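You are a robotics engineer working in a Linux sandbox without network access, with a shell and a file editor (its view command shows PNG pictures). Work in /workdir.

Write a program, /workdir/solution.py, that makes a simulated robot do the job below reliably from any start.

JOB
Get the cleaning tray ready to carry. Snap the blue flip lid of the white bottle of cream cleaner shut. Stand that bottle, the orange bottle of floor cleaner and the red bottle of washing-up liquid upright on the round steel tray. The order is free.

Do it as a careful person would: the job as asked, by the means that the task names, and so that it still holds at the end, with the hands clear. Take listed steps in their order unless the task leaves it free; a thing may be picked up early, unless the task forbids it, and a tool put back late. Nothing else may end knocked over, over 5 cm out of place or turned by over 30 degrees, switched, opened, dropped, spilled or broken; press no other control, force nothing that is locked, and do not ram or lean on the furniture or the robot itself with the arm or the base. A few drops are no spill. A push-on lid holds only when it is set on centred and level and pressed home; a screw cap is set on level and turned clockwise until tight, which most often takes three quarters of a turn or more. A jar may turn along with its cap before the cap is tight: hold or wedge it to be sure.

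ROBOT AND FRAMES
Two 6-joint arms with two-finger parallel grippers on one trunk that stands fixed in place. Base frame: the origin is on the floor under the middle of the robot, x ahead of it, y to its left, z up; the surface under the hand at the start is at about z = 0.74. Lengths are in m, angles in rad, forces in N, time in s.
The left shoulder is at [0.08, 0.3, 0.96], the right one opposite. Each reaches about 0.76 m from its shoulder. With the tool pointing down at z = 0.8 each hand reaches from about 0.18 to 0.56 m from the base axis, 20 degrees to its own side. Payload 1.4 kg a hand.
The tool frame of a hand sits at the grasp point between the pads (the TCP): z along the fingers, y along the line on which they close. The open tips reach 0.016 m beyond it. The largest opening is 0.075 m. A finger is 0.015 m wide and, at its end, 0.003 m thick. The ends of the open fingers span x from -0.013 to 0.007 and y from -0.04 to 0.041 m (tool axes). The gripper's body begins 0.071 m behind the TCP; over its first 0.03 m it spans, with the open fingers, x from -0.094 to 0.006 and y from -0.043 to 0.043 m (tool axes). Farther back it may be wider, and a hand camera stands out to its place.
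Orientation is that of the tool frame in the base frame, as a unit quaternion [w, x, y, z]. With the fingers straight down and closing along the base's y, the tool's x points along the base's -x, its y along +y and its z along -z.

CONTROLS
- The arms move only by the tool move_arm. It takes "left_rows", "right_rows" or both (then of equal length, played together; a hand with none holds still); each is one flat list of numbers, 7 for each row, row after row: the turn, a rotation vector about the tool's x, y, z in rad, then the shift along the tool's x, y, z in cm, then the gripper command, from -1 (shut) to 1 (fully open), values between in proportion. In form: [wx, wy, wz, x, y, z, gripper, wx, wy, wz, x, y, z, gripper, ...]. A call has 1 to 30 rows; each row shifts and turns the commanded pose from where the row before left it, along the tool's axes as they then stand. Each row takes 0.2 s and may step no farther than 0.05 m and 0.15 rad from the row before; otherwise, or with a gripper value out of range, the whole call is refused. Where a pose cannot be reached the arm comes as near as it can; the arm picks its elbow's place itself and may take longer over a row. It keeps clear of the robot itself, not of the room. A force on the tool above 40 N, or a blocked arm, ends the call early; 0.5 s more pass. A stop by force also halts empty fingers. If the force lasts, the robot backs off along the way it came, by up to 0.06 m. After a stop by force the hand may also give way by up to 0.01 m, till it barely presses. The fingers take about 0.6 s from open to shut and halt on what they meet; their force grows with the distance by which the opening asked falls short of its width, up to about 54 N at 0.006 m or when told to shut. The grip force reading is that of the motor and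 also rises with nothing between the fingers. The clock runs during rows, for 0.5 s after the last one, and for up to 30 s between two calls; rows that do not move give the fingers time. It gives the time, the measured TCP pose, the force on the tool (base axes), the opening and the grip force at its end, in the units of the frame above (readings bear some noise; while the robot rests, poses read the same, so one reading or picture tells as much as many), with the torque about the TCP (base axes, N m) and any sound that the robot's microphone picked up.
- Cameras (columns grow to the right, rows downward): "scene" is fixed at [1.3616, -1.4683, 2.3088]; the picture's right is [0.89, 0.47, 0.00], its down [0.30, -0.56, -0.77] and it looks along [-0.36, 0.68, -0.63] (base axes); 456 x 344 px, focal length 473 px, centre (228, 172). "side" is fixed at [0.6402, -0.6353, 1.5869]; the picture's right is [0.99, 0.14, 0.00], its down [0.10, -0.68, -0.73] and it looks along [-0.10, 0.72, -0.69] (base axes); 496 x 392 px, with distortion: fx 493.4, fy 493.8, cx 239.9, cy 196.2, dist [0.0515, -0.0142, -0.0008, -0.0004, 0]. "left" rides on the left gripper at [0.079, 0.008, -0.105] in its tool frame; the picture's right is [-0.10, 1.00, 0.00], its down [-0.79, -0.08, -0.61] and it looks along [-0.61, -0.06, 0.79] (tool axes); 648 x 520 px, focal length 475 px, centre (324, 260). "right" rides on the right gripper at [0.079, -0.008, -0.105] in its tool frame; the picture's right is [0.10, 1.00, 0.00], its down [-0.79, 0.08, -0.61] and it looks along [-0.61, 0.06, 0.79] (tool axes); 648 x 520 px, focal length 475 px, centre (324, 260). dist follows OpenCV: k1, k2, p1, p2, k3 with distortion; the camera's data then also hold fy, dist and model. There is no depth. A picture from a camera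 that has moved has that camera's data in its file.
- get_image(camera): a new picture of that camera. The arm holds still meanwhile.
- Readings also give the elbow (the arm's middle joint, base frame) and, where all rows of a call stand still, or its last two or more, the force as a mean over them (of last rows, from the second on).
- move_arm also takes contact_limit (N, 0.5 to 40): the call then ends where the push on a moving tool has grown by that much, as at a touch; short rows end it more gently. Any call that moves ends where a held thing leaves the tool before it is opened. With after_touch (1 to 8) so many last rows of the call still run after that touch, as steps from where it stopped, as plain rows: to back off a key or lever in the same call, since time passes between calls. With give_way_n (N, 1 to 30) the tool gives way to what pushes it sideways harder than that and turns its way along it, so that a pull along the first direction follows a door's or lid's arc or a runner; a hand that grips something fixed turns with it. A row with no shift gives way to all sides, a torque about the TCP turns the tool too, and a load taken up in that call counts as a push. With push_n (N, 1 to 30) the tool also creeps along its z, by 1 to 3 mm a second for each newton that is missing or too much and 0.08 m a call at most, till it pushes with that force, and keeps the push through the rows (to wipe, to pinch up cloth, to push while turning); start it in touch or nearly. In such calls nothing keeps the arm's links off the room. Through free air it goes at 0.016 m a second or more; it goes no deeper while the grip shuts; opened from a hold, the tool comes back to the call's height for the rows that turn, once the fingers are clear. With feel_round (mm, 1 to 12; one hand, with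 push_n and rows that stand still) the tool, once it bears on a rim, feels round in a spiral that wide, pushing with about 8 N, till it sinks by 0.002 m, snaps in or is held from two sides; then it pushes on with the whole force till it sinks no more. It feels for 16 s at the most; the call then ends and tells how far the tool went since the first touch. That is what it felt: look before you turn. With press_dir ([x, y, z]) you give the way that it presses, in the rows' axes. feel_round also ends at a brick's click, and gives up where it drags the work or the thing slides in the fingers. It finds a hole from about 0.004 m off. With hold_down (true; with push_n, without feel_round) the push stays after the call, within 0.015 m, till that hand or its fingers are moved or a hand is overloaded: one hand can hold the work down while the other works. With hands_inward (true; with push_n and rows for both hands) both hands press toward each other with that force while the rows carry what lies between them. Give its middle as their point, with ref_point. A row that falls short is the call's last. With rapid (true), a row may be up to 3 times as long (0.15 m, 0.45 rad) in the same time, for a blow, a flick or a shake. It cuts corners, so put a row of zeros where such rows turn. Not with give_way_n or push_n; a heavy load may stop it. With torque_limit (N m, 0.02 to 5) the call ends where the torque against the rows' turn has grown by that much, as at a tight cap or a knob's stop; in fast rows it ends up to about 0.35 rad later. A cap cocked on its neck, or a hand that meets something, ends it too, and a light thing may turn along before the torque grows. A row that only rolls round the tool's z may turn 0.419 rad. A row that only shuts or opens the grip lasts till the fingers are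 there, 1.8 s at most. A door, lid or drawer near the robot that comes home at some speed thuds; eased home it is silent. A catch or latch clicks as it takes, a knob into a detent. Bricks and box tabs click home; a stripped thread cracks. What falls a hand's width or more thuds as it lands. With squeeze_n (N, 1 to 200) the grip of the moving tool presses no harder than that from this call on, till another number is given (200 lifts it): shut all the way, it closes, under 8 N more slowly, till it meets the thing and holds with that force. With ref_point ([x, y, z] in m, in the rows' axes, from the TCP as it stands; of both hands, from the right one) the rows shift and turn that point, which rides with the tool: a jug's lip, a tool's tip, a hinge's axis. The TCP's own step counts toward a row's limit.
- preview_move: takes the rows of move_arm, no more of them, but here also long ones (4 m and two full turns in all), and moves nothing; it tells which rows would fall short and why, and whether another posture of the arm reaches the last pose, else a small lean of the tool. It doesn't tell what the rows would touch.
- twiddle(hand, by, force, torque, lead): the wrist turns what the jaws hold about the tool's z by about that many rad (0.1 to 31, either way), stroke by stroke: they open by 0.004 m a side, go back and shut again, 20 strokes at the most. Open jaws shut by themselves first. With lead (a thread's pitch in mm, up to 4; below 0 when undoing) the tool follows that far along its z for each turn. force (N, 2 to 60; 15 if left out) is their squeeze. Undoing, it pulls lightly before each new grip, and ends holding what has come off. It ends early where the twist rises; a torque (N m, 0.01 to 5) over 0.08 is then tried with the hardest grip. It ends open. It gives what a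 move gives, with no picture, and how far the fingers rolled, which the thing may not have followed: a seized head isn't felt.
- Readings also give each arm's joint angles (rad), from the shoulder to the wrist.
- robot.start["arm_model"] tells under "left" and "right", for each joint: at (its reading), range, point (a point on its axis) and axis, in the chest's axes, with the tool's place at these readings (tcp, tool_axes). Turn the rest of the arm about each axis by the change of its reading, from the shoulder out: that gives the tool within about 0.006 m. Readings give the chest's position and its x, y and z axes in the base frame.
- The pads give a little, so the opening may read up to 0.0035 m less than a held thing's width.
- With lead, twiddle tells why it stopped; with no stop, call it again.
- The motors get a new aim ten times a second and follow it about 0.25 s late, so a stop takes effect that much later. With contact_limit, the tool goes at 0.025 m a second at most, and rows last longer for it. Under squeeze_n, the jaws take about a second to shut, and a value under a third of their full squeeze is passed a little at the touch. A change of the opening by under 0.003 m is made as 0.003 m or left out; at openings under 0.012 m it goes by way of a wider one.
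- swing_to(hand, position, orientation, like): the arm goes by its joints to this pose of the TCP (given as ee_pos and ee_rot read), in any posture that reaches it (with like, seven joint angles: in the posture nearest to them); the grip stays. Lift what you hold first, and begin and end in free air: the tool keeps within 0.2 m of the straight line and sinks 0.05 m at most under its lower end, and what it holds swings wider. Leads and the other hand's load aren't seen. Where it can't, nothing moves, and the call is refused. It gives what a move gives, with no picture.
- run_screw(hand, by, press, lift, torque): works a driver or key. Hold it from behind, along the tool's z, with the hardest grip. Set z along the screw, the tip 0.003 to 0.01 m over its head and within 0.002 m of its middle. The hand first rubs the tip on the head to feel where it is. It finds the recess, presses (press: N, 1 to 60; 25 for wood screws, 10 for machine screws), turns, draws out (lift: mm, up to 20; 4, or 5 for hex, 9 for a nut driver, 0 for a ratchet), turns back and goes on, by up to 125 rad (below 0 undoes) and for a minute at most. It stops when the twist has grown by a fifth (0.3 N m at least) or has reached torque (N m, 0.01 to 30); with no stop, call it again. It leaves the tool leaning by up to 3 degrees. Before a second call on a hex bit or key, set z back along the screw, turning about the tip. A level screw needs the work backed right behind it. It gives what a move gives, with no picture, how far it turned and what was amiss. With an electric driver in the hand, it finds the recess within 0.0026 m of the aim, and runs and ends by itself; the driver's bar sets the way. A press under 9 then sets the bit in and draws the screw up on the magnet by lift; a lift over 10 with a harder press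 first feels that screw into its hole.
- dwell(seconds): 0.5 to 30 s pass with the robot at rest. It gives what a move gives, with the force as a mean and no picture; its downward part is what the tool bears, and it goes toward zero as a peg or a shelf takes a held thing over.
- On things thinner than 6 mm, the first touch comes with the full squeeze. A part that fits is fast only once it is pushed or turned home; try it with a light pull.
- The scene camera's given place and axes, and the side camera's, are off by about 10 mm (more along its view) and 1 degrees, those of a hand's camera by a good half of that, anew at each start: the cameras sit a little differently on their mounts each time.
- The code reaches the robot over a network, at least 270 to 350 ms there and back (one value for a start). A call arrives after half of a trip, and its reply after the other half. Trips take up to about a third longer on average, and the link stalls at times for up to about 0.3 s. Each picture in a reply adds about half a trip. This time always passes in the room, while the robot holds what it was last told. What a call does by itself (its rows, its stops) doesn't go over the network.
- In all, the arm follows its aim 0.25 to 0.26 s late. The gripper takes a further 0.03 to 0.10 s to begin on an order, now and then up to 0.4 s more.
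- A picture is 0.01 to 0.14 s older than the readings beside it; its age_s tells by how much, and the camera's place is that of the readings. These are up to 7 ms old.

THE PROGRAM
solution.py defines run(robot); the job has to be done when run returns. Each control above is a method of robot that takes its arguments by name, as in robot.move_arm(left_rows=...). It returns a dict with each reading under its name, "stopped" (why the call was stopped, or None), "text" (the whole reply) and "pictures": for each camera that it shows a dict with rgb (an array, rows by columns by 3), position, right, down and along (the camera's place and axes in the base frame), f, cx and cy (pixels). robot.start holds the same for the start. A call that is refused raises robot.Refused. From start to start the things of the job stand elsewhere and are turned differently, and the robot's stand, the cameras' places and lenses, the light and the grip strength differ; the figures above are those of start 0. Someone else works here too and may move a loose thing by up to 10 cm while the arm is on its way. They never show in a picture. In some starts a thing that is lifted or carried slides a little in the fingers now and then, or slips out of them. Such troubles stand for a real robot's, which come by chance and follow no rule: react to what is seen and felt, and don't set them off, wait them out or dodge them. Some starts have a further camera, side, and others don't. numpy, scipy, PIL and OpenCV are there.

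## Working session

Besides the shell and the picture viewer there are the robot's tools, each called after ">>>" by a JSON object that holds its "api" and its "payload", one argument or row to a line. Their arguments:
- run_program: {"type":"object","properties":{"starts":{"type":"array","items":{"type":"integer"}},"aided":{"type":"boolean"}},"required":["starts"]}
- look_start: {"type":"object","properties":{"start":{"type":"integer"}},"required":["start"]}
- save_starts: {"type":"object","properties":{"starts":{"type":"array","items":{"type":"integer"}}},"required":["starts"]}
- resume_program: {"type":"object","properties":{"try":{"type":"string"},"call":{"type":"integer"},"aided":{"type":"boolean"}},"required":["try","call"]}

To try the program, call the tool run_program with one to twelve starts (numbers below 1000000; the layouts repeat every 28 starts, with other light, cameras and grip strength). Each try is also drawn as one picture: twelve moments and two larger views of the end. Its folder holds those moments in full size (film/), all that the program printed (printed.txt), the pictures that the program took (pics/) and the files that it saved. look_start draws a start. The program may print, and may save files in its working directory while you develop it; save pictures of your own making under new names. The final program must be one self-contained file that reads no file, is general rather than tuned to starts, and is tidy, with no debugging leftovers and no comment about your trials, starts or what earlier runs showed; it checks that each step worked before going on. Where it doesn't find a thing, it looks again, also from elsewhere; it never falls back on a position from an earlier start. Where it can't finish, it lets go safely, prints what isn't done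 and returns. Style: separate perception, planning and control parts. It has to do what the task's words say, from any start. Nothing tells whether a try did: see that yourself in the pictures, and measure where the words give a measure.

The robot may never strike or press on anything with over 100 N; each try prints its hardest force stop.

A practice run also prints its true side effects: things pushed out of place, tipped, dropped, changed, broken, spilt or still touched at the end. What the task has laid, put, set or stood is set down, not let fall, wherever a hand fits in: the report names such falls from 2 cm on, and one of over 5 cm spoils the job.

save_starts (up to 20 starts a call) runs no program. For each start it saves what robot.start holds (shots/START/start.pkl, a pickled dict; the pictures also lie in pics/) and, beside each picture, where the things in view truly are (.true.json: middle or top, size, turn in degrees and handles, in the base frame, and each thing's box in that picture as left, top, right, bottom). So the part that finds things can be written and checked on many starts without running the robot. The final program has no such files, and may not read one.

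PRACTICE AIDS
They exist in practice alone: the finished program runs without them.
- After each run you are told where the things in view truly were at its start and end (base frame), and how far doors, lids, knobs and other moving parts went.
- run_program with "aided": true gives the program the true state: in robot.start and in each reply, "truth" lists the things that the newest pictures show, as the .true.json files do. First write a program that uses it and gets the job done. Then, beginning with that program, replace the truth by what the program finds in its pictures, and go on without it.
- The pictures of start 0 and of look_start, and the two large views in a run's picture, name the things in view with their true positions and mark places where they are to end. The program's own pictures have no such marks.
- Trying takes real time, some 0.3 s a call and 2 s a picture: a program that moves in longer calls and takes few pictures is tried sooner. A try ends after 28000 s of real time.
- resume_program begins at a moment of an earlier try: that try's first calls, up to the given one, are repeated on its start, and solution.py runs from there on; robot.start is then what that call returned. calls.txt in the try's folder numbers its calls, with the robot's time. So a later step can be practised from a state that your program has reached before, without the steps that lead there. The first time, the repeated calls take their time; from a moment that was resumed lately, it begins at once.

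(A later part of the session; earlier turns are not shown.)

```bash
cd /workdir && cat src/a_*.py src/b_*.py
```

```text
import copy
import itertools
from dataclasses import dataclass, replace

import cv2
import numpy as np
from scipy.linalg import block_diag
from scipy.optimize import least_squares
from scipy.spatial.transform import Rotation

# ======================================================================================
# Geometry and kinematics
# ======================================================================================

UP = np.array([0.0, 0.0, 1.0])
TABLE = 0.74
HANDS = ("left", "right")
SIDE = {"left": 1, "right": -1}
OTHER = {"left": "right", "right": "left"}
BASE = {hand: np.array([0.06, 0.3 * SIDE[hand], 0.96]) for hand in HANDS}

UPPER_ARM, FOREARM, FOREARM_KINK = 0.264, np.hypot(0.245, 0.06), np.arctan2(0.06, 0.245)
SHOULDER_OFFSET, WRIST_LINK, TCP_ALONG, TCP_ACROSS = 0.02, 0.074, 0.1663, 0.044
JOINT_LOW = np.array([-2.5, -1.535, 0.30, -1.535, -1.53, -1.92])
JOINT_HIGH = np.array([2.5, 2.059, 3.054, 1.535, 1.53, 1.92])
STIFFNESS = np.array([80.0, 80.0, 80.0, 10.0, 10.0, 10.0])   # N m per rad
FULL_GAP, TIP_REACH = 0.075, 0.016


def turn(vector):
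    return cv2.Rodrigues(np.asarray(vector, float))[0]


def turn_of(matrix):
    return Rotation.from_matrix(matrix).as_rotvec()


def wrap(angle, period=2 * np.pi):
    return (angle + period / 2) % period - period / 2


def length(vectors):
    return np.sqrt(np.einsum("...i,...i", vectors, vectors))


def dot(a, b):
    return (a * b).sum(-1)


def ramp(value, zero_at, one_at):
    return np.clip((value - zero_at) / (one_at - zero_at), 0, 1)


def heading(azimuth):
    return np.stack([np.cos(azimuth), np.sin(azimuth), np.zeros_like(azimuth)], -1)


def azimuth_of(vector):
    return np.arctan2(vector[..., 1], vector[..., 0])


def mix(a, b, angle):
    """The unit vector a turned by the angle toward the unit vector b."""
    return a * np.cos(angle)[..., None] + b * np.sin(angle)[..., None]


@dataclass(frozen=True)
class Pose:
    """A frame, or an array of frames. The cream cleaner's also tells how far its lid is open."""
    origin: np.ndarray
    axes: np.ndarray
    lid: float = 0.0

    @classmethod
    def standing(cls, foot, yaw=0.0, lid=0.0):
        x = heading(yaw)
        return cls(np.asarray(foot, float), np.stack([x, np.cross(UP, x), UP + 0 * x], -1), lid)

    @classmethod
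    def of_stance(cls, stance):
        """A stance is x, y, z, azimuth and downward pitch of a tool that closes on a level line."""
        z, y = mix(heading(stance[..., 3]), -UP, stance[..., 4]), heading(stance[..., 3] + np.pi / 2)
        return cls(stance[..., :3], np.stack([np.cross(y, z), y, z], -1))

    @property
    def stance(self):
        azimuth = azimuth_of(self.axes[:, 1]) - np.pi / 2
        return np.r_[self.origin, wrap(azimuth), np.arctan2(-self.axes[2, 2], self.axes[:, 2] @ heading(azimuth))]

    @property
    def yaw(self):
        return azimuth_of(self.axes[..., 0])

    @property
    def tilt(self):
        return np.arccos(np.clip(self.axes[2, 2], -1, 1))

    def place(self, points):
        points = np.asarray(points)
        return (self.origin[..., None, :] if points.ndim > 1 else self.origin) + points @ np.swapaxes(self.axes, -1, -2)

    def inverse(self):
        return Pose(-self.origin @ self.axes, self.axes.T)

    def __matmul__(self, other):
        return Pose(self.place(other.origin), self.axes @ other.axes, other.lid)


def forward(base, q):
    """The tool's pose, and a point on and the direction of each joint's axis."""
    q = np.moveaxis(np.asarray(q, float), -1, 0)
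    out, across = heading(q[0]), heading(q[0] + np.pi / 2)
    upper = np.pi / 2 - q[1]
    shoulder = base + SHOULDER_OFFSET * out
    elbow = shoulder + UPPER_ARM * mix(out, UP, upper)
    wrist = elbow + FOREARM * mix(out, UP, upper - q[2] + FOREARM_KINK)
    link = mix(out, UP, upper - q[2] - q[3])
    under = np.cross(across, link)
    hub = wrist + WRIST_LINK * link
    z = mix(link, across, q[4])
    x = mix(under, np.cross(z, under), q[5])
    tool = Pose(hub + TCP_ALONG * z + TCP_ACROSS * x, np.stack([x, np.cross(z, x), z], -1))
    return (tool, np.stack([base + 0 * out, shoulder, elbow, wrist, hub, hub], -2),
            np.stack([UP + 0 * out, across, across, across, -under, z], -2))


def inverse(base, tool):
    """Joint angles for a tool pose, and how much farther the arm could reach (m, below 0 where it falls short)."""
    x, z = tool.axes[..., 0], tool.axes[..., 2]
    hub = tool.origin - TCP_ALONG * z - TCP_ACROSS * x - base
    azimuth = azimuth_of(hub)
    out, across = heading(azimuth), heading(azimuth + np.pi / 2)
    rise = np.arctan2(z[..., 2], dot(z, out))
    link = mix(out, UP, rise)
    wrist = hub - WRIST_LINK * link
    far, high = dot(wrist, out) - SHOULDER_OFFSET, wrist[..., 2]
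    cosine = (far ** 2 + high ** 2 - UPPER_ARM ** 2 - FOREARM ** 2) / (2 * UPPER_ARM * FOREARM)
    bend = np.arccos(np.clip(cosine, -1, np.cos(JOINT_LOW[2] - FOREARM_KINK)))
    upper = np.arctan2(high, far) + np.arctan2(FOREARM * np.sin(bend), UPPER_ARM + FOREARM * np.cos(bend))
    under = np.cross(across, link)
    joints = np.stack([azimuth, np.pi / 2 - upper, FOREARM_KINK + bend, wrap(upper - bend - FOREARM_KINK - rise),
                       np.arcsin(np.clip(dot(z, across), -1, 1)),
                       np.arctan2(dot(x, np.cross(z, under)), dot(x, under))], -1)
    return joints, UPPER_ARM + FOREARM - np.hypot(far, high)


def lead_for(base, joints, force, at=(0.0, 0.0, 0.0)):
    """How far the soft joints must be commanded ahead to exert the force at a point of the tool."""
    tool, points, directions = forward(base, joints)
    return dot(directions, np.cross(tool.place(at)[..., None, :] - points, force)) / STIFFNESS


# ======================================================================================
# Shapes
# ======================================================================================

AROUND = np.linspace(0, 2 * np.pi, 32, endpoint=False)


def ring(height, half_length, half_width, squareness=2.0):
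    """Points of a level superellipse."""
    c, s = np.cos(AROUND), np.sin(AROUND)
    radius = (np.abs(c) ** squareness + np.abs(s) ** squareness) ** (-1 / squareness)
    return np.stack([half_length * radius * c, half_width * radius * s, height + 0 * c], 1)


def loft(sections):
    """Convex pieces between successive rings, given in mm as (height, half length, half width)."""
    rings = [ring(z / 1000, a / 1000, b / 1000, *rest) for z, a, b, *rest in sections]
    return [np.vstack(pair) for pair in zip(rings, rings[1:])]


def box(xs, ys, zs):
    return np.array(list(itertools.product(xs, ys, zs)), float)


@dataclass(frozen=True)
class Bottle:
    title: str
    paint: str
    body: tuple          # sections from the foot up
    cap_paint: str
    cap: tuple
    weight: float        # N
    grip_height: float   # of the TCP over the foot
    grip_width: float

    @property
    def hallmark(self):
        return self.cap_paint if self.paint == "white" else self.paint


BOTTLES = {
    "white": Bottle("cream cleaner", "white",
                    ((0, 36, 19.5, 2.7), (5, 40, 23, 2.7), (148, 40, 23, 2.7), (157, 36, 20.5, 2.6),
                     (185, 18, 18), (191.5, 17.5, 17.5)),
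                    "blue", ((191.5, 19.8, 19.8), (205.3, 19.8, 19.8)),
                    weight=6.3, grip_height=0.203, grip_width=0.041),
    "orange": Bottle("floor cleaner", "orange",
                     ((0, 45, 26.5, 2.7), (5.5, 49.7, 31, 2.7), (158, 49.7, 31, 2.7), (168, 47, 28.5, 2.7),
                      (218.5, 17.6, 17.6), (228.5, 17.6, 17.6)),
                     "orange", ((228.5, 19.9, 19.9), (251.3, 19.4, 19.4)),
                     weight=10.5, grip_height=0.241, grip_width=0.039),
    "red": Bottle("washing-up liquid", "red",
                  ((0, 34, 20.3, 2.6), (5.5, 38.7, 24.7, 2.6), (49, 38.7, 24.7, 2.6), (77, 34, 21.2, 2.6),
                   (103, 38.7, 24.7, 2.6), (130, 38.7, 24.7, 2.6), (141, 34.4, 22.2, 2.4), (195.4, 11.6, 11.6)),
                  "white", ((195.4, 15.1, 15.1), (210.8, 15.1, 15.1), (210.9, 10.3, 10.3), (225, 8.8, 8.8)),
                  weight=5.4, grip_height=0.206, grip_width=0.030),
}
THINGS = (*BOTTLES, "tray")

LID_PIVOT = np.array([0.0, 0.02, 0.207])   # in the white bottle's frame; the hinge runs along x
LID_TOP = 0.2157
LID_AJAR, LID_NEARLY_SHUT, LID_CATCH = np.radians([110, 15, 5])
LID_PIECES = [*loft(((206.5, 19.7, 19.7), (215.7, 19.2, 19.2))),
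              box((-0.0065, 0.0065), (-0.023, -0.015), (0.208, 0.21))]

TRAY_RADIUS, TRAY_HEIGHT, FLOOR_RADIUS, FLOOR_HEIGHT = 0.15, 0.044, 0.098, 0.004
TRAY_RINGS = ring(TRAY_HEIGHT, TRAY_RADIUS, TRAY_RADIUS), ring(FLOOR_HEIGHT, FLOOR_RADIUS, FLOOR_RADIUS)

SHELF_CORNER = np.array([0.16, 0.433, 0.857])   # of the trunk that carries the arms

FINGER_SECTIONS = ((16, -5.4, 2.5), (-11, -26, 7.3), (-60, -56, 27.5))   # mm: z, top x, thickness
FINGER_UNDERSIDE = 0.007
PALM = box((-0.094, 0.007), (-0.06, 0.06), (-0.085, -0.058))


def lid_pieces(angle):
    return [LID_PIVOT + (piece - LID_PIVOT) @ turn([-angle, 0, 0]).T for piece in LID_PIECES]


def finger_pieces(gap):
    """Tip and root of both fingers in the tool frame."""
    pieces = []
    for side in (-1, 1):
        cuts = [box((FINGER_UNDERSIDE, top / 1000), side * (gap / 2 + np.array([0, thick / 1000])), [z / 1000])
                for z, top, thick in FINGER_SECTIONS]
        pieces += [np.vstack(pair) for pair in zip(cuts, cuts[1:])]
    return pieces


def tool_spheres(gap):
    """Spheres (x, y, z, radius in the tool frame) that cover the hand. The fingertips come first."""
    spheres = []
    for x, y, z, radius in ((0.0, 0.0, 0.009, 0.007), (-0.002, 0.0, -0.008, 0.009), (-0.017, 0.001, -0.012, 0.011),
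                            (-0.007, 0.006, -0.028, 0.013), (-0.035, 0.005, -0.03, 0.014),
                            (-0.009, 0.012, -0.05, 0.017), (-0.042, 0.012, -0.05, 0.02), (-0.076, 0.012, -0.053, 0.02)):
        spheres += [(x, side * (gap / 2 + y), z, radius) for side in (-1, 1)]
    spheres += [(x, y, -0.075, 0.022) for x in (-0.013, -0.075) for y in (-0.032, 0, 0.032)]
    spheres += [(-TCP_ACROSS, 0, z, 0.038) for z in (-0.1, -0.135, -0.17)]
    spheres += [(0.005, 0, -0.105, 0.016), (0.03, 0, -0.105, 0.018), (0.055, 0, -0.105, 0.018), (0.079, 0, -0.108, 0.028)]
    return np.array(spheres)


def arm_spheres(base, joints, gap):
    """Centres and radii of spheres that cover a hand and its arm."""
    tool, points, _ = forward(base, joints)
    hand = tool_spheres(gap)
    shoulder, elbow, wrist, hub = (points[..., k, None, :] for k in (1, 2, 3, 4))
    links = [start + np.linspace(0, 1, count + 1)[1:, None] * (end - start)
             for start, end, count in ((shoulder, elbow, 6), (elbow, wrist, 6), (wrist, hub, 2))]
    return np.concatenate([tool.place(hand[:, :3]), *links], -2), np.r_[hand[:, 3], [0.045] * 12, [0.04] * 2]
```

```bash
cd /workdir && cat src/e_*.py
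```

```text
# ======================================================================================
# Planning: clearances
# ======================================================================================

class Trouble(Exception):
    """A step cannot be planned, or did not go as planned."""


def profile(bottle):
    """Heights, half lengths and half widths of a hull that only narrows upward."""
    heights, lengths, widths = np.array([section[:3] for section in bottle.body + bottle.cap]).T / 1000
    levels = np.linspace(0, heights[-1], 26)
    return levels, *(np.maximum.accumulate(np.interp(levels - 0.006, heights, size)[::-1])[::-1]
                     for size in (lengths, widths))


PROFILES = {name: profile(bottle) for name, bottle in BOTTLES.items()}


def worry(margin, comfort):
    """0 for a comfortable margin, 1 for none, and steeply more below that."""
    return np.maximum(1 - margin / comfort, 0) ** 3


def gap_to_bottle(name, pose, spheres):
    centres, radii = spheres
    x, y, z = np.moveaxis((centres - pose.origin[..., None, :]) @ pose.axes, -1, 0)
    levels, lengths, widths = PROFILES[name]
    width = np.interp(z, levels, widths)
    beside = np.sqrt(np.maximum(np.abs(x) - np.interp(z, levels, lengths) + width, 0) ** 2 + y ** 2) - width
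    beyond = np.maximum(z - levels[-1], -z)
    distance = np.where((beside > 0) & (beyond > 0), np.sqrt(beside ** 2 + beyond ** 2), np.maximum(beside, beyond))
    if pose.lid > LID_NEARLY_SHUT:
        middle = pose.place(lid_pieces(pose.lid)[0].mean(0))
        distance = np.minimum(distance, length(centres - middle[..., None, :]) - 0.02)
    return (distance - radii).min(-1)


def gap_to_shelf(spheres):
    centres, radii = spheres
    outside = np.stack([centres[..., 0], np.abs(centres[..., 1]), centres[..., 2]], -1) - SHELF_CORNER
    return (length(np.maximum(outside, 0)) + np.minimum(outside.max(-1), 0) - radii).min(-1)


def gap_to_idle_arm(stance, hand, spheres):
    """An arm at its lookout is taken as a thick upright wall from its base to its hand."""
    centres, radii = spheres
    span = (stance[:3] + 0.05 * heading(stance[3]) - BASE[hand])[:2]
    relative = (centres - BASE[hand])[..., :2]
    along = np.clip(relative @ span / (span @ span), 0, 1)
    return (length(relative - along[..., None] * span) - 0.07 - radii).min(-1)


def footprint(name, pose):
    """Three spheres in a row that make up a bottle's cross-section."""
    _, (half_length, *_), (half_width, *_) = PROFILES[name]
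    return pose.place([[k * (half_length - half_width), 0, 0.01] for k in (-1, 0, 1)]), half_width


def radial_span(name, pose, tray):
    """The least and the greatest distance of a bottle's foot from the tray's axis."""
    centres, radius = footprint(name, pose)
    away = length((centres - tray.origin)[..., :2])
    return away.min(-1) - radius, away.max(-1) + radius


def ground_under(name, pose, tray):
    """The height of the table or of the tray's floor under a bottle; None if it is over the tray's wall."""
    nearest, farthest = radial_span(name, pose, tray)
    return TABLE if nearest > TRAY_RADIUS else TABLE + FLOOR_HEIGHT if farthest < FLOOR_RADIUS + 0.015 else None


def reach_out(base, stance, gap, load=0.0):
    """The spheres of an arm in a stance, and the worry about its reach, its joints' stops and the trunk."""
    joints, spare = inverse(base, Pose.of_stance(stance))
    command = joints + lead_for(base, joints, load * UP) if load else joints
    room = np.minimum(np.minimum(joints, command) - JOINT_LOW, JOINT_HIGH - np.maximum(joints, command))
    room[..., 2] = JOINT_HIGH[2] - joints[..., 2]
    centres, radii = arm_spheres(base, joints, gap)
    return (centres, radii), (worry(spare + 0.001, 0.02 + 0.00012 * max(load, 0) ** 2) + worry(room.min(-1) - 0.02, 0.2)
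                              + worry(gap_to_shelf((centres, radii)) - 0.01, 0.03))


class Worktop:
    """The part of the table that is known to be there: what the things spanned when first seen."""

    def __init__(self, poses):
        points = [poses[name].origin for name in BOTTLES] + list(poses["tray"].place(TRAY_RINGS[1][::4]))
        self.corners = cv2.convexHull(np.array(points, np.float32)[:, :2].copy())[:, 0]
        sides = np.roll(self.corners, -1, 0) - self.corners
        self.normals = sides[:, ::-1] * [1, -1] / length(sides)[:, None]
        self.low, self.high = self.corners.min(0), self.corners.max(0)

    def inset(self, points):
        return (dot(self.corners, self.normals) - points[..., :2] @ self.normals.T).min(-1)


def evolve(cost, low, high, size, rounds, seeds=()):
    """Differential evolution over a box. Gives the best genes and their cost."""
    rng = np.random.default_rng(0)
    genes = rng.uniform(low, high, (size, len(low)))
    genes[:len(seeds)] = np.reshape(seeds, (-1, len(low)))
    values = cost(genes)
    for _ in range(rounds):
        first, second = genes[rng.integers(size, size=(2, size))]
        leader = genes[np.argsort(values)[rng.integers(size // 8, size=size)]]
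        mutant = genes + rng.uniform(0.3, 0.9, (size, 1)) * (leader - genes + first - second)
        trial = np.where(rng.random(genes.shape) < rng.uniform(0.2, 1.2, (size, 1)), mutant, genes).clip(low, high)
        tried = cost(trial)
        better = tried < values
        genes[better], values[better] = trial[better], tried[better]
    return genes[values.argmin()], values.min()


# ======================================================================================
# Planning: which bottle goes where, and how it is held
# ======================================================================================

OPEN_TO_TAKE, OPEN_TO_LEAVE = 0.026, 0.016   # the fingers' opening beyond a cap's width
STEEPEST_GRIP = 0.8
RELAY_COST = 0.5
DETOUR_COSTS = 0.3, 0.08   # where a bottle is in the straight way of the arm, or of its load


def base_of(side):
    return np.where(np.asarray(side)[..., None] > 0, BASE["left"], BASE["right"])


def hand_of(side):
    return "left" if side > 0 else "right"


def bearing(base, point):
    return azimuth_of(point - base)


def stance_at(point, azimuth, pitch):
    return np.stack(np.broadcast_arrays(*np.moveaxis(point, -1, 0), azimuth, pitch), -1)


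def grip_stance(name, pose, azimuth, pitch):
    return stance_at(pose.place(BOTTLES[name].grip_height * UP), azimuth, pitch)


def backed_off(stance, back=0.04, up=0.015):
    return stance_at(stance[..., :3] - back * heading(stance[..., 3]) + up * UP, stance[..., 3], stance[..., 4])


def raised(stance, height):
    return backed_off(stance, 0, height)


def ease_of_taking(name, poses, base, stance):
    """The worry about taking a bottle in a stance: for the arm alone, and for each other bottle as it stands."""
    bottle = BOTTLES[name]
    (at, own), (before, _) = (reach_out(base, where, bottle.grip_width + OPEN_TO_TAKE, bottle.weight)
                              for where in (stance, backed_off(stance)))
    both = np.concatenate([at[0], before[0]], -2), np.tile(at[1], 2)
    own = own + 0.03 * wrap(stance[..., 3] - bearing(base, stance[..., :3])) ** 2
    if poses[name].lid > LID_NEARLY_SHUT:
        own = own + 2 * np.sin(stance[..., 3] - poses[name].yaw - np.pi / 2) ** 2 \
            + 3 * (np.sin(stance[..., 3] - poses[name].yaw) < 0)
    return own, {other: worry(gap_to_bottle(other, poses[other], both), 0.02) for other in BOTTLES if other != name}


class Transfer:
    """A bottle taken by a hand and stood at a goal; or arrays of candidates for that."""

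    def __init__(self, name, poses, side, goal, pick_azimuth, place_azimuth, pitch):
        self.name, self.side, self.goal = name, side, goal
        self.pick = grip_stance(name, poses[name], pick_azimuth, pitch)
        self.place = grip_stance(name, goal, place_azimuth, pitch)
        bottle, base = BOTTLES[name], base_of(side)
        self.pick_worry, self.pick_crowding = ease_of_taking(name, poses, base, self.pick)
        self.spheres, own = reach_out(base, raised(self.place, 0.012), bottle.grip_width + OPEN_TO_LEAVE, bottle.weight)
        self.place_worry = own + 0.05 * wrap(place_azimuth - bearing(base, goal.origin)) ** 2 + 0.1 * (pitch - 0.35) ** 2
        self.footprint = footprint(name, goal)
        between = raised(np.linspace(self.pick, self.place, 5)[1:-1], 0.025)
        arm = arm_spheres(base, inverse(base, Pose.of_stance(between))[0], bottle.grip_width)
        load = between[..., None, :3] - bottle.grip_height * UP, 0.04
        for other in self.pick_crowding:
            self.pick_crowding[other] = self.pick_crowding[other] + sum(
                cost * ramp(gap_to_bottle(other, poses[other], body).min(0), 0.02, -0.04)
                for body, cost in zip((arm, load), DETOUR_COSTS))

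    @property
    def taking_worry(self):
        return self.pick_worry + sum(self.pick_crowding.values())

    def crowding(self, other, pose, comfort=0.024):
        """The worry about standing the bottle at its goal while another one has that pose."""
        return worry(gap_to_bottle(other, pose, self.spheres), 0.02) + worry(gap_to_bottle(other, pose, self.footprint), comfort)


def delivery(name, poses, genes):
    """The transfer onto the tray for the genes: slot x and y, yaw, the hand's swivel, its pitch, and which hand."""
    x, y, yaw, swivel, pitch, side = np.moveaxis(genes, -1, 0)
    foot = poses["tray"].origin + np.stack([x, y, FLOOR_HEIGHT + 0 * x], -1)
    place, straight = bearing(base_of(side), foot) + swivel, bearing(base_of(side), poses[name].origin)
    pick = straight + wrap(place - (yaw - poses[name].yaw) - straight, np.pi)
    goal = Pose.standing(foot, poses[name].yaw + place - pick)
    return Transfer(name, poses, side, goal, pick, place, pitch)


DELIVERY_LOW = np.array([-0.08, -0.08, -np.pi, -0.8, 0.0, -1])
DELIVERY_HIGH = np.array([0.08, 0.08, np.pi, 0.8, STEEPEST_GRIP, 1])


def plan_deliveries(poses, waiting, relays, earlier):
    """Slots and an order for the waiting bottles. Gives each one's genes, the first one,
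    whether that must be stood somewhere else on the way, and the plan's cost."""
    side, swivel, pitch = (grid.ravel() for grid in np.meshgrid((-1, 1), np.linspace(-1.2, 1.2, 17), np.linspace(0, STEEPEST_GRIP, 7)))
    access = {name: ease_of_taking(name, poses, base_of(side), grip_stance(
        name, poses[name], bearing(base_of(side), poses[name].origin) + swivel, pitch)) for name in waiting}
    orders = list(itertools.permutations(waiting))

    def pick_costs(move, gone):
        own, crowding = access[move.name]
        standing = [other for other in crowding if other not in gone]
        return (move.pick_worry + sum(move.pick_crowding[other] for other in standing),
                RELAY_COST * (1 + relays[move.name] + 0.4 * len(standing)) + np.min(own + sum(crowding[other] for other in standing)))

    def costs(genes):
        moves = {name: delivery(name, poses, genes[..., 6 * k:6 * k + 6]) for k, name in enumerate(waiting)}
        pairs = [(name, other) for name in waiting for other in BOTTLES if other != name]
        before = {(name, other): moves[name].crowding(other, poses[other]) for name, other in pairs}
        after = {(name, other): moves[name].crowding(other, moves[other].goal) for name, other in pairs if other in moves}
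        alone = sum(move.place_worry + worry(FLOOR_RADIUS + 0.005 - radial_span(name, move.goal, poses["tray"])[1], 0.018)
                    for name, move in moves.items())
        totals = []
        for order in orders:
            gone = {name: order[:k] for k, name in enumerate(order)}
            totals.append(alone + sum(np.minimum(*pick_costs(moves[name], gone[name])) for name in order)
                          + sum((after if other in gone[name] else before)[name, other] for name, other in pairs))
        return np.array(totals)

    seeds = [np.concatenate([earlier[name] for name in waiting])] if earlier.keys() >= set(waiting) else []
    genes, cost = evolve(lambda genes: costs(genes).min(0), np.tile(DELIVERY_LOW, len(waiting)),
                         np.tile(DELIVERY_HIGH, len(waiting)), 25 * len(waiting), 100 * len(waiting), seeds)
    plan = dict(zip(waiting, genes.reshape(-1, 6)))
    first = orders[costs(genes).argmin()][0]
    direct, relayed = pick_costs(delivery(first, poses, plan[first]), ())
    return plan, first, relayed < direct, cost


def resting_worry(move, poses, worktop):
    """The worry about standing a bottle on the bare table."""
    return (move.place_worry + worry(worktop.inset(move.goal.origin) + 0.015, 0.03)
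            + worry(radial_span(move.name, move.goal, poses["tray"])[0] - TRAY_RADIUS - 0.01, 0.04)
            + worry(gap_to_shelf(move.footprint), 0.06) + 0.2 * length(move.goal.origin - poses[move.name].origin)
            + sum(move.crowding(other, poses[other], 0.06) for other in BOTTLES if other != move.name))


def plan_relay(name, poses, worktop, next_step):
    """A transfer to a spot on the table from where the next step, given as a worry about the poses, is easy."""
    def transfer(genes):
        x, y, pick_swivel, place_swivel, pitch, side = np.moveaxis(genes, -1, 0)
        foot = np.stack([x, y, TABLE + 0 * x], -1)
        pick, place = bearing(base_of(side), poses[name].origin) + pick_swivel, bearing(base_of(side), foot) + place_swivel
        return Transfer(name, poses, side, Pose.standing(foot, poses[name].yaw + place - pick, poses[name].lid), pick, place, pitch)

    def cost(genes):
        move = transfer(genes)
        return move.taking_worry + resting_worry(move, poses, worktop) + next_step({**poses, name: move.goal})

    genes, least = evolve(cost, np.r_[worktop.low, -1.2, -1.2, 0, -1], np.r_[worktop.high, 1.2, 1.2, STEEPEST_GRIP, 1], 120, 100)
    return transfer(genes), least


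def plan_rest(name, hand, stance, poses, worktop):
    """A transfer that takes a held bottle to the nearest free spot on the table."""
    def transfer(genes):
        x, y, place = np.moveaxis(genes, -1, 0)
        goal = Pose.standing(np.stack([x, y, TABLE + 0 * x], -1), poses[name].yaw + place - stance[3], poses[name].lid)
        return Transfer(name, poses, SIDE[hand], goal, stance[3], place, stance[4])

    return transfer(evolve(lambda genes: resting_worry(transfer(genes), poses, worktop),
                           np.r_[worktop.low, -2], np.r_[worktop.high, 2], 80, 50)[0])


# ======================================================================================
# Planning: the lid
# ======================================================================================

FINGERTIP = np.array([FINGER_UNDERSIDE, 0, TIP_REACH])
HARDEST_PRESS = 32.0


def on_lid(angle):
    """The fingertip's place, in the bottle's frame, that holds the lid at an angle."""
    return LID_PIVOT + turn([-angle, 0, 0]) @ [0, -0.029, LID_TOP - LID_PIVOT[2] + 0.002]


def behind_lid(angle, back=0.018, up=0.0):
    return on_lid(angle) + turn([-min(angle, np.pi / 2), 0, 0]) @ [0, 0, back] + up * UP


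def lid_stroke(angle):
    """Fingertip places, with the lid's angle at each. The steps are short, since a quick push tips the bottle."""
    return ([(behind_lid(angle, back), angle) for back in (0.0135, 0.009, 0.0045)]
            + [(on_lid(a), a) for a in np.linspace(angle, LID_CATCH, int((angle - LID_CATCH) / 0.13) + 2)])


def fingertip_stance(point, azimuth, pitch):
    return stance_at(point - Pose.of_stance(stance_at(0 * point, azimuth, pitch)).place(FINGERTIP), azimuth, pitch)


def pressing_worry(poses, side, swivel, pitch):
    """The worry about folding the lid over with a fingertip and pressing it home."""
    bottle, base = poses["white"], base_of(side)
    azimuth = bearing(base, bottle.origin) + swivel
    along_stroke = -dot(heading(azimuth), bottle.axes[..., 1])
    total = worry(along_stroke + 0.35, 0.7) + 0.1 * swivel ** 2 + 0.5 * (pitch - 0.85) ** 2
    for point, load in ((behind_lid(bottle.lid, up=0.035), 0), (behind_lid(bottle.lid), 0), (on_lid(0), -HARDEST_PRESS)):
        spheres, own = reach_out(base, fingertip_stance(bottle.place(point), azimuth, pitch), 0.0, load)
        total = total + own + sum(worry(gap_to_bottle(other, poses[other], spheres), 0.025) for other in ("orange", "red"))
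    return total


def plan_press(poses):
    """The hand, azimuth and pitch for shutting the lid, and the worry about it."""
    (side, swivel, pitch), least = evolve(lambda genes: pressing_worry(poses, *genes.T),
                                          np.array([-1, -1.3, 0.2]), np.array([1, 1.3, 1.2]), 80, 30)
    return hand_of(side), bearing(base_of(side), poses["white"].origin) + swivel, pitch, least


# ======================================================================================
# Planning: ways through the air
# ======================================================================================

LOW_CARRY, HIGH_CARRY = 0.022, 0.066   # the foot's height over the table, away from the tray and over its rim
LOOKOUT_RADIUS, LOOKOUT_HEIGHT, LOOKOUT_PITCH = 0.27, 1.09, np.radians(72)


def lookout(hand, azimuth):
    """A stance high over the table from which the hand's camera looks out over it."""
    return stance_at(BASE[hand] * [1, 1, 0] + LOOKOUT_RADIUS * heading(azimuth) + LOOKOUT_HEIGHT * UP, azimuth, LOOKOUT_PITCH)


def plan_lookout(hand, targets, busy):
    """The lookout that faces the targets best and leaves room for the other arm's stances."""
    spheres = reach_out(BASE[OTHER[hand]], np.array(busy), FULL_GAP)[0]
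    wanted = np.mean(bearing(BASE[hand], np.array(targets)))
    return min((lookout(hand, azimuth) for azimuth in np.radians(np.arange(-70, 71, 5))),
               key=lambda stance: abs(stance[3] - wanted) + 50 * worry(gap_to_idle_arm(stance, hand, spheres).min(), 0.07))


class Way:
    """The search for a clear way between two stances, with or without a bottle in the hand."""

    HELD_DETOUR = (-0.3, -0.3, 0, -0.7, 0), (0.3, 0.3, 0.12, 0.7, 0)
    FREE_DETOUR = (-0.25, -0.25, -0.25, -0.8, -0.6), (0.25, 0.25, 0.25, 0.8, 0.6)

    def __init__(self, hand, gap, poses, idle, worktop, held=None):
        self.hand, self.gap, self.poses, self.idle, self.worktop, self.held = hand, gap, poses, idle, worktop, held

    def plan(self, start, goal):
        """The stances to hop through."""
        self.start, self.goal = start, goal
        low, high = (np.tile(bound, 2) for bound in (self.HELD_DETOUR if self.held else self.FREE_DETOUR))
        genes = np.zeros(10)
        for size in (32, 80, 200):
            genes = evolve(self._cost, low, high, size, 24 + size // 5, [genes])[0]
            stances = self._stances(genes, 40)
            steps, clearance, strain = self._survey(stances)
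            if (clearance.min() > min(0.02, clearance[0], clearance[-1]) - 0.004
                    and strain.max() < max(strain[0], strain[-1]) + 0.2 and not (self.held and genes[2::5].max() > 0.015)):
                break
        if clearance.min() < min(0.004, clearance[0] - 0.003) or strain.max() > max(1.5, strain[0] + 0.5):
            raise Trouble(f"no clear way for the {self.hand} hand")
        longest = np.clip(1.5 * clearance[1:], 0.03, 0.05 if self.held else 0.13)
        chosen = []
        for leg, effort in enumerate(np.cumsum((steps / longest).reshape(3, -1), 1)):
            marks = np.linspace(0, effort[-1], int(np.ceil(effort[-1])) + 1)[1:]
            chosen += list(40 * leg + 1 + np.searchsorted(effort, marks - 1e-9))
        return stances[chosen]

    def _carried(self, stances):
        pose = self.poses[self.held]
        return Pose.standing(stances[..., :3] - BOTTLES[self.held].grip_height * UP, pose.yaw + stances[..., 3] - self.start[3])

    def _stances(self, genes, count):
        """Points along three legs whose two corners the genes shift off the straight line."""
        shares = np.linspace(0, 3, 3 * count + 1)[:, None]
        corners = np.maximum(1 - np.abs(shares - [1, 2]), 0) @ genes.reshape(*genes.shape[:-1], 2, 5)
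        stances = self.start + shares / 3 * (self.goal - self.start) + corners
        if self.held:
            nearest, farthest = radial_span(self.held, self._carried(stances), self.poses["tray"])
            over_rim = np.minimum(ramp(nearest - TRAY_RADIUS, 0.055, 0.02), ramp(farthest - FLOOR_RADIUS, -0.002, 0.03))
            lift = LOW_CARRY + (HIGH_CARRY - LOW_CARRY) * over_rim + corners[..., 2]
            stances[..., 2] = TABLE + lift + BOTTLES[self.held].grip_height
        return stances

    def _survey(self, stances):
        """Along a way: the lengths of its steps, its clearance, and the worry about the arm's reach."""
        spheres, strain = reach_out(BASE[self.hand], stances, self.gap, BOTTLES[self.held].weight if self.held else 0)
        bodies = [spheres] + ([footprint(self.held, self._carried(stances))] if self.held else [])
        gaps = [gap_to_bottle(name, self.poses[name], body) for name in BOTTLES if name != self.held for body in bodies]
        gaps += [gap_to_idle_arm(self.idle, OTHER[self.hand], spheres), gap_to_shelf(bodies[-1]),
                 (spheres[0][..., 2] - spheres[1]).min(-1) - TABLE - TRAY_HEIGHT]
        return length(np.diff(spheres[0], axis=-3)).max(-1), np.min(gaps, 0), strain

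    def _cost(self, genes):
        stances = self._stances(genes, 12)
        steps, clearance, strain = self._survey(stances)
        price = 1 + 8 * strain + 8 * worry(clearance, 0.05) + 40 * worry(clearance, 0.015)
        if self.held:
            height = stances[..., 2] - TABLE - LOW_CARRY - BOTTLES[self.held].grip_height
            price = price + 30 * height + 60 * genes[:, 2::5].max(1, keepdims=True) + 3 * worry(self.worktop.inset(stances) + 0.05, 0.05)
        return (steps * (price[..., 1:] + price[..., :-1]) / 2).sum(-1)
```

```bash
cd /workdir && cat src/f_*.py src/d_*.py dev/tail.py
```

```text
# ======================================================================================
# Control
# ======================================================================================

@dataclass(frozen=True)
class Hold:
    name: str
    grip: Pose     # of the bottle, in the tool frame
    pitch: float   # of the tool while the bottle is upright


class Arm:
    """Moves one arm in short swings, commanded ahead by what load and friction take."""

    FRICTION = np.radians([0.22, 0.48, 0.41, 0.45, 0.27, 0.27])
    WIDEST_SWING = 0.4

    def __init__(self, robot, hand):
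        self.robot, self.hand, self.base = robot, hand, BASE[hand]
        self.error = Pose(np.zeros(3), np.eye(3))   # from the tool as it is read to the tool as it was seen
        self.bias, self.force, self.force_at = np.zeros(6), np.zeros(3), np.zeros(3)
        self.hold, self.miss, self.heard_click = None, 0.0, False
        self.read(robot.start)
        self.stance = self.pose.stance

    def read(self, reply):
        angles, mirror = reply[f"{self.hand}_joint angles"], -SIDE[self.hand]
        self.joints = np.array([mirror * angles[0], angles[1], angles[3], angles[4],
                                mirror * (np.pi / 2 - angles[5]), mirror * angles[6]])
        self.gap = reply[f"{self.hand}_finger_gap"]
        self.heard_click |= "heard: click" in reply.get("text", "")

    @property
    def has_dropped(self):
        return self.hold is not None and self.gap < 0.012

    @property
    def pose(self):
        return forward(self.base, self.joints)[0] @ self.error

    def seen_at(self, pose):
        self.error = forward(self.base, self.joints)[0].inverse() @ pose

    def _swing(self, command, splits=2):
        tool, q, mirror = forward(self.base, command)[0], command, -SIDE[self.hand]
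        like = np.array([mirror * q[0], q[1], 0, q[2], q[3], np.pi / 2 - mirror * q[4], mirror * q[5]])
        try:
            reply = self.robot.swing_to(hand=self.hand, position=tool.origin.tolist(), like=like.tolist(),
                                        orientation=np.roll(Rotation.from_matrix(tool.axes).as_quat(), 1).tolist())
        except self.robot.Refused as refusal:
            if not splits:
                raise Trouble(f"the {self.hand} arm refused a move: {refusal}") from None
            self._swing((self.joints + command) / 2, splits - 1)
            return self._swing(command, splits - 1)
        self.read(reply)
        if reply["stopped"] or self.has_dropped:
            self.stance, self.bias = self.pose.stance, np.zeros(6)
            raise Trouble("the bottle slipped out" if self.has_dropped else f"the {self.hand} arm met with resistance")

    def hop(self, stance, free=True):
        """Swings to a stance. In free air, what it misses by goes into the next command."""
        joints = inverse(self.base, Pose.of_stance(stance) @ self.error.inverse())[0].clip(JOINT_LOW, JOINT_HIGH)
        start, count = self.joints, int(np.abs(joints - self.joints).max() / self.WIDEST_SWING) + 1
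        for aim in np.linspace(start, joints, count + 1)[1:]:
            lead = lead_for(self.base, aim, self.force, self.force_at)
            friction = (self.FRICTION + 0.05 * np.abs(lead)) * np.tanh((aim - self.joints) / 0.003) * free
            ahead = aim + lead + friction
            self._swing((ahead + self.bias).clip(JOINT_LOW, JOINT_HIGH))
        if free:
            self.bias = (self.bias + 0.5 * (joints - self.joints)).clip(JOINT_LOW - ahead, JOINT_HIGH - ahead).clip(-0.08, 0.08)
        self.last_held = stance
        self.stance, self.miss = stance, length(forward(self.base, joints)[0].origin - forward(self.base, self.joints)[0].origin)

    def glide(self, stance, step=0.025):
        """Goes straight to a stance."""
        for between in np.linspace(self.stance, stance, int(length((stance - self.stance)[:3]) / step) + 2)[1:]:
            self.hop(between)

    def settle(self, stance):
        self.glide(stance)
        for _ in range(2):
            if self.miss > 0.002:
                self.hop(stance)

    def bear(self, force, at=(0.0, 0.0, 0.0), step=3.0):
        """Stays in its stance and changes the force that it exerts, bit by bit."""
        self.force_at = np.asarray(at)
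        for self.force in np.linspace(self.force, force, int(np.ceil(length(force - self.force) / step)) + 1)[1:]:
            self.hop(self.stance, free=False)
            yield self.force

    def load(self, force):
        for _ in self.bear(force, self.force_at):
            pass

    def set_fingers(self, gap):
        command = 2 * min(gap / FULL_GAP, 1.0) - 1
        self.read(self.robot.move_arm(**{f"{self.hand}_rows": [0, 0, 0, 0, 0, 0, command] * 2}))

    def relax(self):
        """Forgets any load, and takes the place that the hand has come to as its stance."""
        self.bias, self.force, self.force_at = np.zeros(6), np.zeros(3), np.zeros(3)
        self.stance = self.pose.stance


# ======================================================================================
# Perception: where things are
# ======================================================================================

def about(point):
    """Takes a shift and a turn about the point to the same motion told about the origin."""
    change = np.eye(6)
    change[:3, 3:] = np.cross(point, np.eye(3)).T
    return change


def spread(shift, rise, tilt, yaw, lid=0.0):
    """Standard deviations of a pose (m and degrees)."""
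    return np.r_[shift, shift, rise, np.radians([tilt, tilt, yaw, lid])] + 1e-5


ROUGHLY_FOUND = spread(0.025, 0.002, 0.3, 25, 3)
JUST_FOUND = spread(0.01, 0.003, 0.3, 12, 3)
DRIFT = spread(0.001, 0, 0, 1, 1)
SET_DOWN = spread(0.005, 0.002, 2, 4, 2)
DROPPED = spread(0.015, 0.003, 2, 12, 2)
IN_HAND = spread(0.008, 0.008, 2.5, 4, 2)
LID_MOVED = spread(0.002, 0.001, 1, 2, 10)


class Belief:
    """The things' poses and the errors of cameras and hands, kept by an iterated Kalman filter."""

    CAMERA_SPREAD = np.r_[[0.008] * 3, [0.011] * 3]
    HAND_SPREAD = np.r_[[0.025] * 6, 0.04, [0.003] * 3]
    HAND_SLACK = np.r_[[0.0022] * 3, [0.008] * 3, 0.3]
    CAMERA_SLACK = np.r_[[0.0002] * 3, [0.0002] * 3, 0.3]
    CONVINCING, CREDIBLE = 0.42, 0.32   # shares of an outline that lie on edges of the pictures

    def __init__(self, fixed_cameras):
        spreads = {**dict.fromkeys(fixed_cameras, self.CAMERA_SPREAD), **dict.fromkeys(HANDS, self.HAND_SPREAD),
                   **dict.fromkeys(THINGS, JUST_FOUND)}
        ends = np.cumsum([len(values) for values in spreads.values()])
        self.block = {key: slice(end - len(spreads[key]), end) for key, end in zip(spreads, ends)}
        self.covariance = np.diag(np.concatenate(list(spreads.values())) ** 2)
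        self.errors = np.zeros(ends[-1])
        self.mounts = {hand: np.zeros(6) for hand in HANDS}
        self.poses, self.lost = {}, frozenset()
        self.support, self.sight = {}, {}

    def copy(self):
        twin = copy.copy(self)
        twin.covariance, twin.errors, twin.poses = self.covariance.copy(), self.errors.copy(), dict(self.poses)
        return twin

    def put(self, name, pose, deviations):
        block = self.block[name]
        self.poses[name], self.lost = pose, self.lost - {name}
        self.covariance[block] = self.covariance[:, block] = 0
        self.covariance[block, block] = np.diag(deviations ** 2)

    def loosen(self, name, deviations):
        self.covariance[self.block[name], self.block[name]] += np.diag(deviations ** 2)

    # -- cameras and hands

    def _hand_error(self, view):
        """The told tool pose, its believed shift and turn, and how these depend on the hand's unknowns."""
        tool, points, directions = forward(BASE[view.camera], view.arms[view.camera].joints)
        model = np.zeros((6, 10))
        model[:3, :6], model[3:, :6] = 0.2 * np.cross(directions, tool.origin - points).T, directions.T
        model[3:, 6] = directions[1] * (length((points[3] - points[0])[:2]) - 0.2)   # sag with the reach
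        model[:3, 7:] = tool.axes
        return tool, 0.06 * model[:, 6] + model @ self.errors[self.block[view.camera]] + view.slack[:6], model

    def tool_pose(self, view):
        """Where the hand that took a picture really was."""
        told, error, _ = self._hand_error(view)
        return Pose(told.origin + error[:3], turn(error[3:]) @ told.axes)

    def aim(self, view):
        """Sets a view's camera to its believed pose. Gives how that moves with its errors and with its slack."""
        if view.camera in HANDS:
            (tool, error, model), mount = self._hand_error(view), self.mounts[view.camera]
            pivot, turned = tool.origin, turn(tool.axes @ mount[3:]) @ view.told_axes
            offset = view.told_position + tool.axes @ mount[:3] - pivot
        else:
            pivot, offset, turned = view.told_position, np.zeros(3), view.told_axes
            error, model = self.errors[self.block[view.camera]] + view.slack[:6], np.eye(6)
        view.position, view.axes = pivot + error[:3] + turn(error[3:]) @ offset, turn(error[3:]) @ turned
        return about(pivot) @ model, about(pivot)

    def mask_robot(self, view):
        self.aim(view)
        covered = np.zeros_like(view.filled)
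        for hand, state in view.arms.items():
            if hand == view.camera:
                for piece in finger_pieces(state.gap) + [PALM]:
                    corners = np.rint(Polygon(view, self.tool_pose(view).place(piece)).corners).astype(np.int32)
                    cv2.fillConvexPoly(covered, corners, 1)
                    cv2.polylines(covered, [corners], True, 1, 13)
                continue
            centres, radii = arm_spheres(BASE[hand], state.joints, state.gap)
            for pixel, depth, radius in zip(view.project(centres), view.depth(centres), radii):
                if depth > 0.08:
                    size = int((radius + 0.004) * view.focal / depth)
                    cv2.circle(covered, tuple(int(n) for n in pixel), size, 1, -1)
        view.usable = view.filled & (1 - covered)

    # -- fitting

    def _slack_spread(self, view):
        return self.HAND_SLACK if view.camera in HANDS else self.CAMERA_SLACK

    def _slopes(self, view, name, outline, own, size):
        """How far (px) each outline point moves outward per unit of each unknown."""
        local = (outline.points - view.position) @ view.axes
        pull = np.c_[outline.normals, -dot(outline.normals, local[:, :2]) / local[:, 2]]
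        pull = pull * (view.focal / local[:, 2:]) @ view.axes.T
        wrench = np.c_[pull, np.cross(outline.points, pull)]
        pose, (by_error, by_slack) = self.poses[name], self.aim(view)
        on_hinge = np.cross(outline.points - pose.place(LID_PIVOT), pull) @ -pose.axes[:, 0]
        slopes = np.zeros((len(outline), size))
        slopes[:, self.block[name]] = np.c_[wrench @ about(pose.origin), on_hinge * outline.on_lid]
        slopes[:, self.block[view.camera]] = -wrench @ by_error
        slopes[:, own] = np.c_[-wrench @ by_slack, np.full(len(outline), name != "tray")]
        return slopes

    def _move(self, views, step):
        self.errors += step[:len(self.errors)]
        for name, pose in self.poses.items():
            change = step[self.block[name]]
            self.poses[name] = Pose(pose.origin + change[:3], turn(change[3:6]) @ pose.axes,
                                    max(0.0, pose.lid + change[6]))
        for view, slack in zip(views, step[len(self.errors):].reshape(-1, 7)):
            view.slack = view.slack + slack
            self.aim(view)

    def _measure(self, view, stage, own, covariance):
        """For each thing in a view: slopes, offsets to the picture, weights, and the offsets' grain (px)."""
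        seen = outlines(view, {name: pose for name, pose in self.poses.items() if name not in self.lost})
        slopes = {name: self._slopes(view, name, outline, own, len(covariance)) for name, outline in seen.items()}
        doubt = {name: np.sqrt(dot(rows @ covariance, rows).max()) for name, rows in slopes.items()}
        for name, outline in seen.items():
            if stage is None:
                offsets, weights, shrink = best_shift(view, outline, np.clip(3 * doubt[name], 4, 60))
                weights, grain = 0.2 * weights, shrink
            else:
                scale = view.focal / np.median(view.depth(outline.points))
                reach = stage * max(1.0, scale / 900)
                offsets, weights = find_edges(view, outline, reach)
                offsets = offsets - view.slack[6] * (name != "tray")
                grain = np.hypot(max(0.5, reach / 4), 0.0004 * scale)
            yield name, slopes[name], offsets, weights * np.ones(len(outline)), grain

    def fit(self, views, slides=2):
        """Takes in new pictures: first slides whole outlines into place, then snaps them to ever nearer edges."""
        size = len(self.errors)
        for view in views:
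            view.slack = np.zeros(7)
            self.mask_robot(view)
        covariance = block_diag(self.covariance, *(np.diag(self._slack_spread(view) ** 2) for view in views))
        prior, moved = np.linalg.inv(covariance), np.zeros(len(covariance))
        for stage in [None] * slides + [6, 6, 4, 4, 3, 2.5]:
            found = [item for k, view in enumerate(views)
                     for item in self._measure(view, stage, slice(size + 7 * k, size + 7 * k + 7), covariance)]
            if not found:
                break
            slopes, offsets, weights = (np.concatenate([item[k] for item in found]) for k in (1, 2, 3))
            grain = np.concatenate([np.full(len(item[2]), item[4]) for item in found])
            step = np.zeros(len(prior))
            for leniency in (4, 2, 1, 1):
                trust = 0.2 * weights / (grain ** 2 + ((offsets - slopes @ step) / leniency) ** 2)
                information = prior + slopes.T @ (slopes * trust[:, None])
                step = np.linalg.solve(information, slopes.T @ (trust * offsets) - prior @ moved)
            moved += step
            self._move(views, step)
            covariance = np.linalg.inv(information)
        self.covariance = covariance[:size, :size]
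        self.sight = {name: sum(len(item[2]) for item in found if item[0] == name) for name in self.poses}
        self.support = {name: sum(np.sum(weights * (np.abs(offsets - rows @ step) < 2 * grain))
                                  for other, rows, offsets, weights, grain in found if other == name) / max(count, 1)
                        for name, count in self.sight.items()}
        return self

    # -- searching

    def _search(self, views, name, low, high, tolerance, turns):
        """The likeliest standing pose of a thing in a patch of the table."""
        for view in views:
            self.mask_robot(view)
        lid = self.poses[name].lid if name in self.poses else LID_AJAR * (name == "white")
        yaws = np.arange(turns * (2 if lid > LID_NEARLY_SHUT else 1)) * np.pi / turns if name in BOTTLES else [0.0]
        return scan_table(views, name, [Pose.standing(TABLE * UP, yaw, lid) for yaw in yaws], low, high, tolerance)[0]

    def _reconsider(self, views, names, radius, slides):
        """Seeks the named things anew around where they seem to be, and takes the poses that fit better."""
        best = self.copy().fit(views, slides)
        centres = {name: best.poses[name].origin for name in names}
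        found = {name: best._search(views, name, centre - radius, centre + radius, 0.006, 9) for name, centre in centres.items()}
        for name, pose in found.items():
            rival = self.copy()
            rival.put(name, pose, JUST_FOUND)
            if rival.fit(views, slides).support[name] > max(best.support[name] + 0.03, self.CONVINCING):
                self.put(name, pose, JUST_FOUND)
                best = rival

    def discover(self, views, names, low, high):
        """Finds things whose place is not known."""
        earlier = self.copy()
        for name in names:
            self.put(name, self._search(views, name, low, high, 0.04, 3), ROUGHLY_FOUND)
        self._reconsider(views, [name for name in names if name in BOTTLES], 0.02, 4)
        self._accept(views, 4, self.copy().fit(views, 4))
        self.poses.update({name: pose for name, pose in earlier.poses.items() if name in self.lost})

    def follow(self, views, held=None):
        """Takes in new pictures. What has left its place is sought in the neighbourhood."""
        for name in THINGS:
            self.loosen(name, DRIFT)
        trial = self.copy().fit(views)
        doubtful = trial.doubtful(self.CONVINCING) - {held}
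        if doubtful:
            self._reconsider(views, sorted(doubtful), 0.13, 2)
            trial = self.copy().fit(views)
        self._accept(views, 2, trial)

    def _accept(self, views, slides, trial):
        """Takes over a trial fit, less the things that it does not bear out: those count as lost."""
        if trial.doubtful(self.CREDIBLE):
            self.lost |= trial.doubtful(self.CREDIBLE)
            trial = self.copy().fit(views, slides)
        vars(self).update(vars(trial))

    def doubtful(self, least):
        """The things that the last pictures should show well, but that have less support than that in them."""
        return {name for name in THINGS if self.sight[name] > 40 and self.support[name] < least}


# ---------------------------------------------------------------- development log (not part of the final program)
import pickle, time, traceback, builtins
_LOG = open('log.txt', 'w')
def print(*a):
    builtins.print(*a, file=_LOG, flush=True)
    if str(a[0])[:1] not in ' #': builtins.print(*a)
np.set_printoptions(precision=3, suppress=True, linewidth=200)
_NAMES = {'cream cleaner': 'white', 'cleaner bottle': 'orange', 'washing-up liquid': 'red', 'round tray': 'tray', 'cream cleaner flip lid': 'lid'}
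class _Spy:
    def __init__(s, robot): s.r = robot; s.start = robot.start; s.Refused = robot.Refused; s.n = 0; s.truth = {}; s.t = 0; s.pics = []; s.last = None
    def __getattr__(s, k):
        f = getattr(s.r, k)
        def call(**kw):
            s.n += 1
            try: r = f(**kw)
            except s.Refused as e: print(f'   #{s.n} refused', e); raise
            s.t = r.get('time_s', s.t)
            if k == 'get_image':
                s.pics.append((kw['camera'], r['pictures'][kw['camera']]))
                s.truth.update({_NAMES[x['name']]: x for x in r.get('truth', []) if x['name'] in _NAMES})
            else:
                s.last = r
                ex = [x for x in r['text'].split('\n') if x and not any(w in x for w in ('_ee_', '_ft_', 'finger_gap', 'gripper_force', 'joint angles', '_elbow', 'chest', 'time_s', 'joints allow', 'mean force', 'stops so far', 'pictures'))]
                if ex: print(f'   #{s.n} !!', ex)
            return r
        return call
def _wrap(cls, name, show=lambda *a: ''):
    f = getattr(cls, name)
    def g(self, *a, **k):
        print(f'#{SPY.n} t={SPY.t:.0f} {name}', show(self, *a)); return f(self, *a, **k)
    setattr(cls, name, g)
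def _mv(m): return f"{m.name} {hand_of(m.side)} pick {m.pick} place {m.place} worry {m.taking_worry:.2f} {m.place_worry:.2f}"
_wrap(Job, 'transfer', lambda s, m: _mv(m)); _wrap(Job, 'put'); _wrap(Job, 'put_away'); _wrap(Job, 'withdraw'); _wrap(Job, 'shut_lid'); _wrap(Job, 'relay'); _wrap(Job, 'survey')
_wrap(Arm, 'load', lambda s, f: f'{length(s.force):.0f}->{length(f):.0f} gap {s.gap} off {(s.pose.origin - s.stance[:3]) * 1000} F {SPY.last[s.hand + "_ft_force"]}')
def _logged(name):
    f = globals()[name]
    def g(*a, **k):
        t = time.time(); r = f(*a, **k); print('  ', name, [x if isinstance(x, (str, bool, np.bool_)) else round(float(x), 2) for x in r if np.isscalar(x)], f'{time.time() - t:.0f}s'); return r
    globals()[name] = g
for _n in ('plan_deliveries', 'plan_press', 'plan_relay'): _logged(_n)
_look = Job.look
def _row(job):
    B = job.belief; row = ''
    for n, p in B.poses.items():
        row += f' | {n[0]} s{B.support.get(n, 0):.2f}/{B.sight.get(n, 0)}'
        t = SPY.truth.get(n)
        if t:
            mid = p.place([0, 0, {'white': .1027, 'orange': .124, 'red': .1125, 'tray': .023}[n]]); e = (mid - t['centre']) * 1000
            row += f" {e[0]:.0f},{e[1]:.0f},{e[2]:.0f}" + (f" y{np.degrees(wrap(p.yaw - np.radians(t['yaw']), np.pi)):.0f}" + (f" t{np.degrees(p.tilt):.0f}/{t['tilt']:.0f}" if t['tilt'] > 1 or p.tilt > .03 else '') if n != 'tray' else '')
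        else: row += f" {p.origin[0]:.3f},{p.origin[1]:.3f},{p.origin[2]:.3f} y{np.degrees(p.yaw):.0f} t{np.degrees(p.tilt):.0f}"
        if n == 'white': row += f" L{np.degrees(p.lid):.0f}" + (f"/{SPY.truth['lid']['now']:.0f}" if 'lid' in SPY.truth else '')
    return row
def _state(B): return dict(vars(B), poses={n: (p.origin, p.axes, p.lid) for n, p in B.poses.items()}, errors=B.errors.copy(), covariance=B.covariance.copy(), mounts=dict(B.mounts))
def look(self, *cams):
    SPY.truth = {}; t = time.process_time()
    r = _look(self, *cams)
    busy = [a for a in self.arms.values() if a.stance[2] < 1.08]
    print(f"  #{SPY.n} look {''.join(c[0] if c != 'side' else 'd' for c in cams)}{_row(self)}", *(f'| off {((a.pose.origin - a.stance[:3]) * 1000).round().astype(int)}' for a in busy), r or '', f'{time.process_time() - t:.1f}s')
    return r
Job.look = look
def _record(name):
    f = getattr(Belief, name)
    def g(self, views, *a):
        rec = dict(kind=name, n=SPY.n, belief=_state(self), args=a, truth=dict(SPY.truth), views=[(v.camera, dict(p, rgb=cv2.imencode('.jpg', np.asarray(p['rgb']), [1, 97])[1]), {h: (s.joints, s.gap) for h, s in v.arms.items()}) for v, (c, p) in zip(views, SPY.pics[-len(views):])])
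        LOOKS.append(rec); r = f(self, views, *a); rec['after'] = _state(self); SPY.pics = []; return r
    setattr(Belief, name, g)
_record('follow'); _record('discover')
LOOKS = []; SWINGS = []
_sw = Arm._swing
def _swing(self, command, *a):
    q0 = self.joints
    try: return _sw(self, command, *a)
    finally: SWINGS.append(dict(n=SPY.n, hand=self.hand, q0=q0, cmd=command, q=self.joints, F=SPY.last[self.hand + '_ft_force'], force=self.force, bias=self.bias, stop=SPY.last['stopped'], gap=self.gap))
Arm._swing = _swing
_run = run
def run(robot):
    global SPY
    SPY = _Spy(robot)
    try: _run(SPY)
    except Exception: print('CRASH', traceback.format_exc()); raise
    finally: pickle.dump(LOOKS, open('looks.pkl', 'wb')); pickle.dump(SWINGS, open('swings.pkl', 'wb')); print('calls', SPY.n, 'cpu', round(time.process_time()))
```

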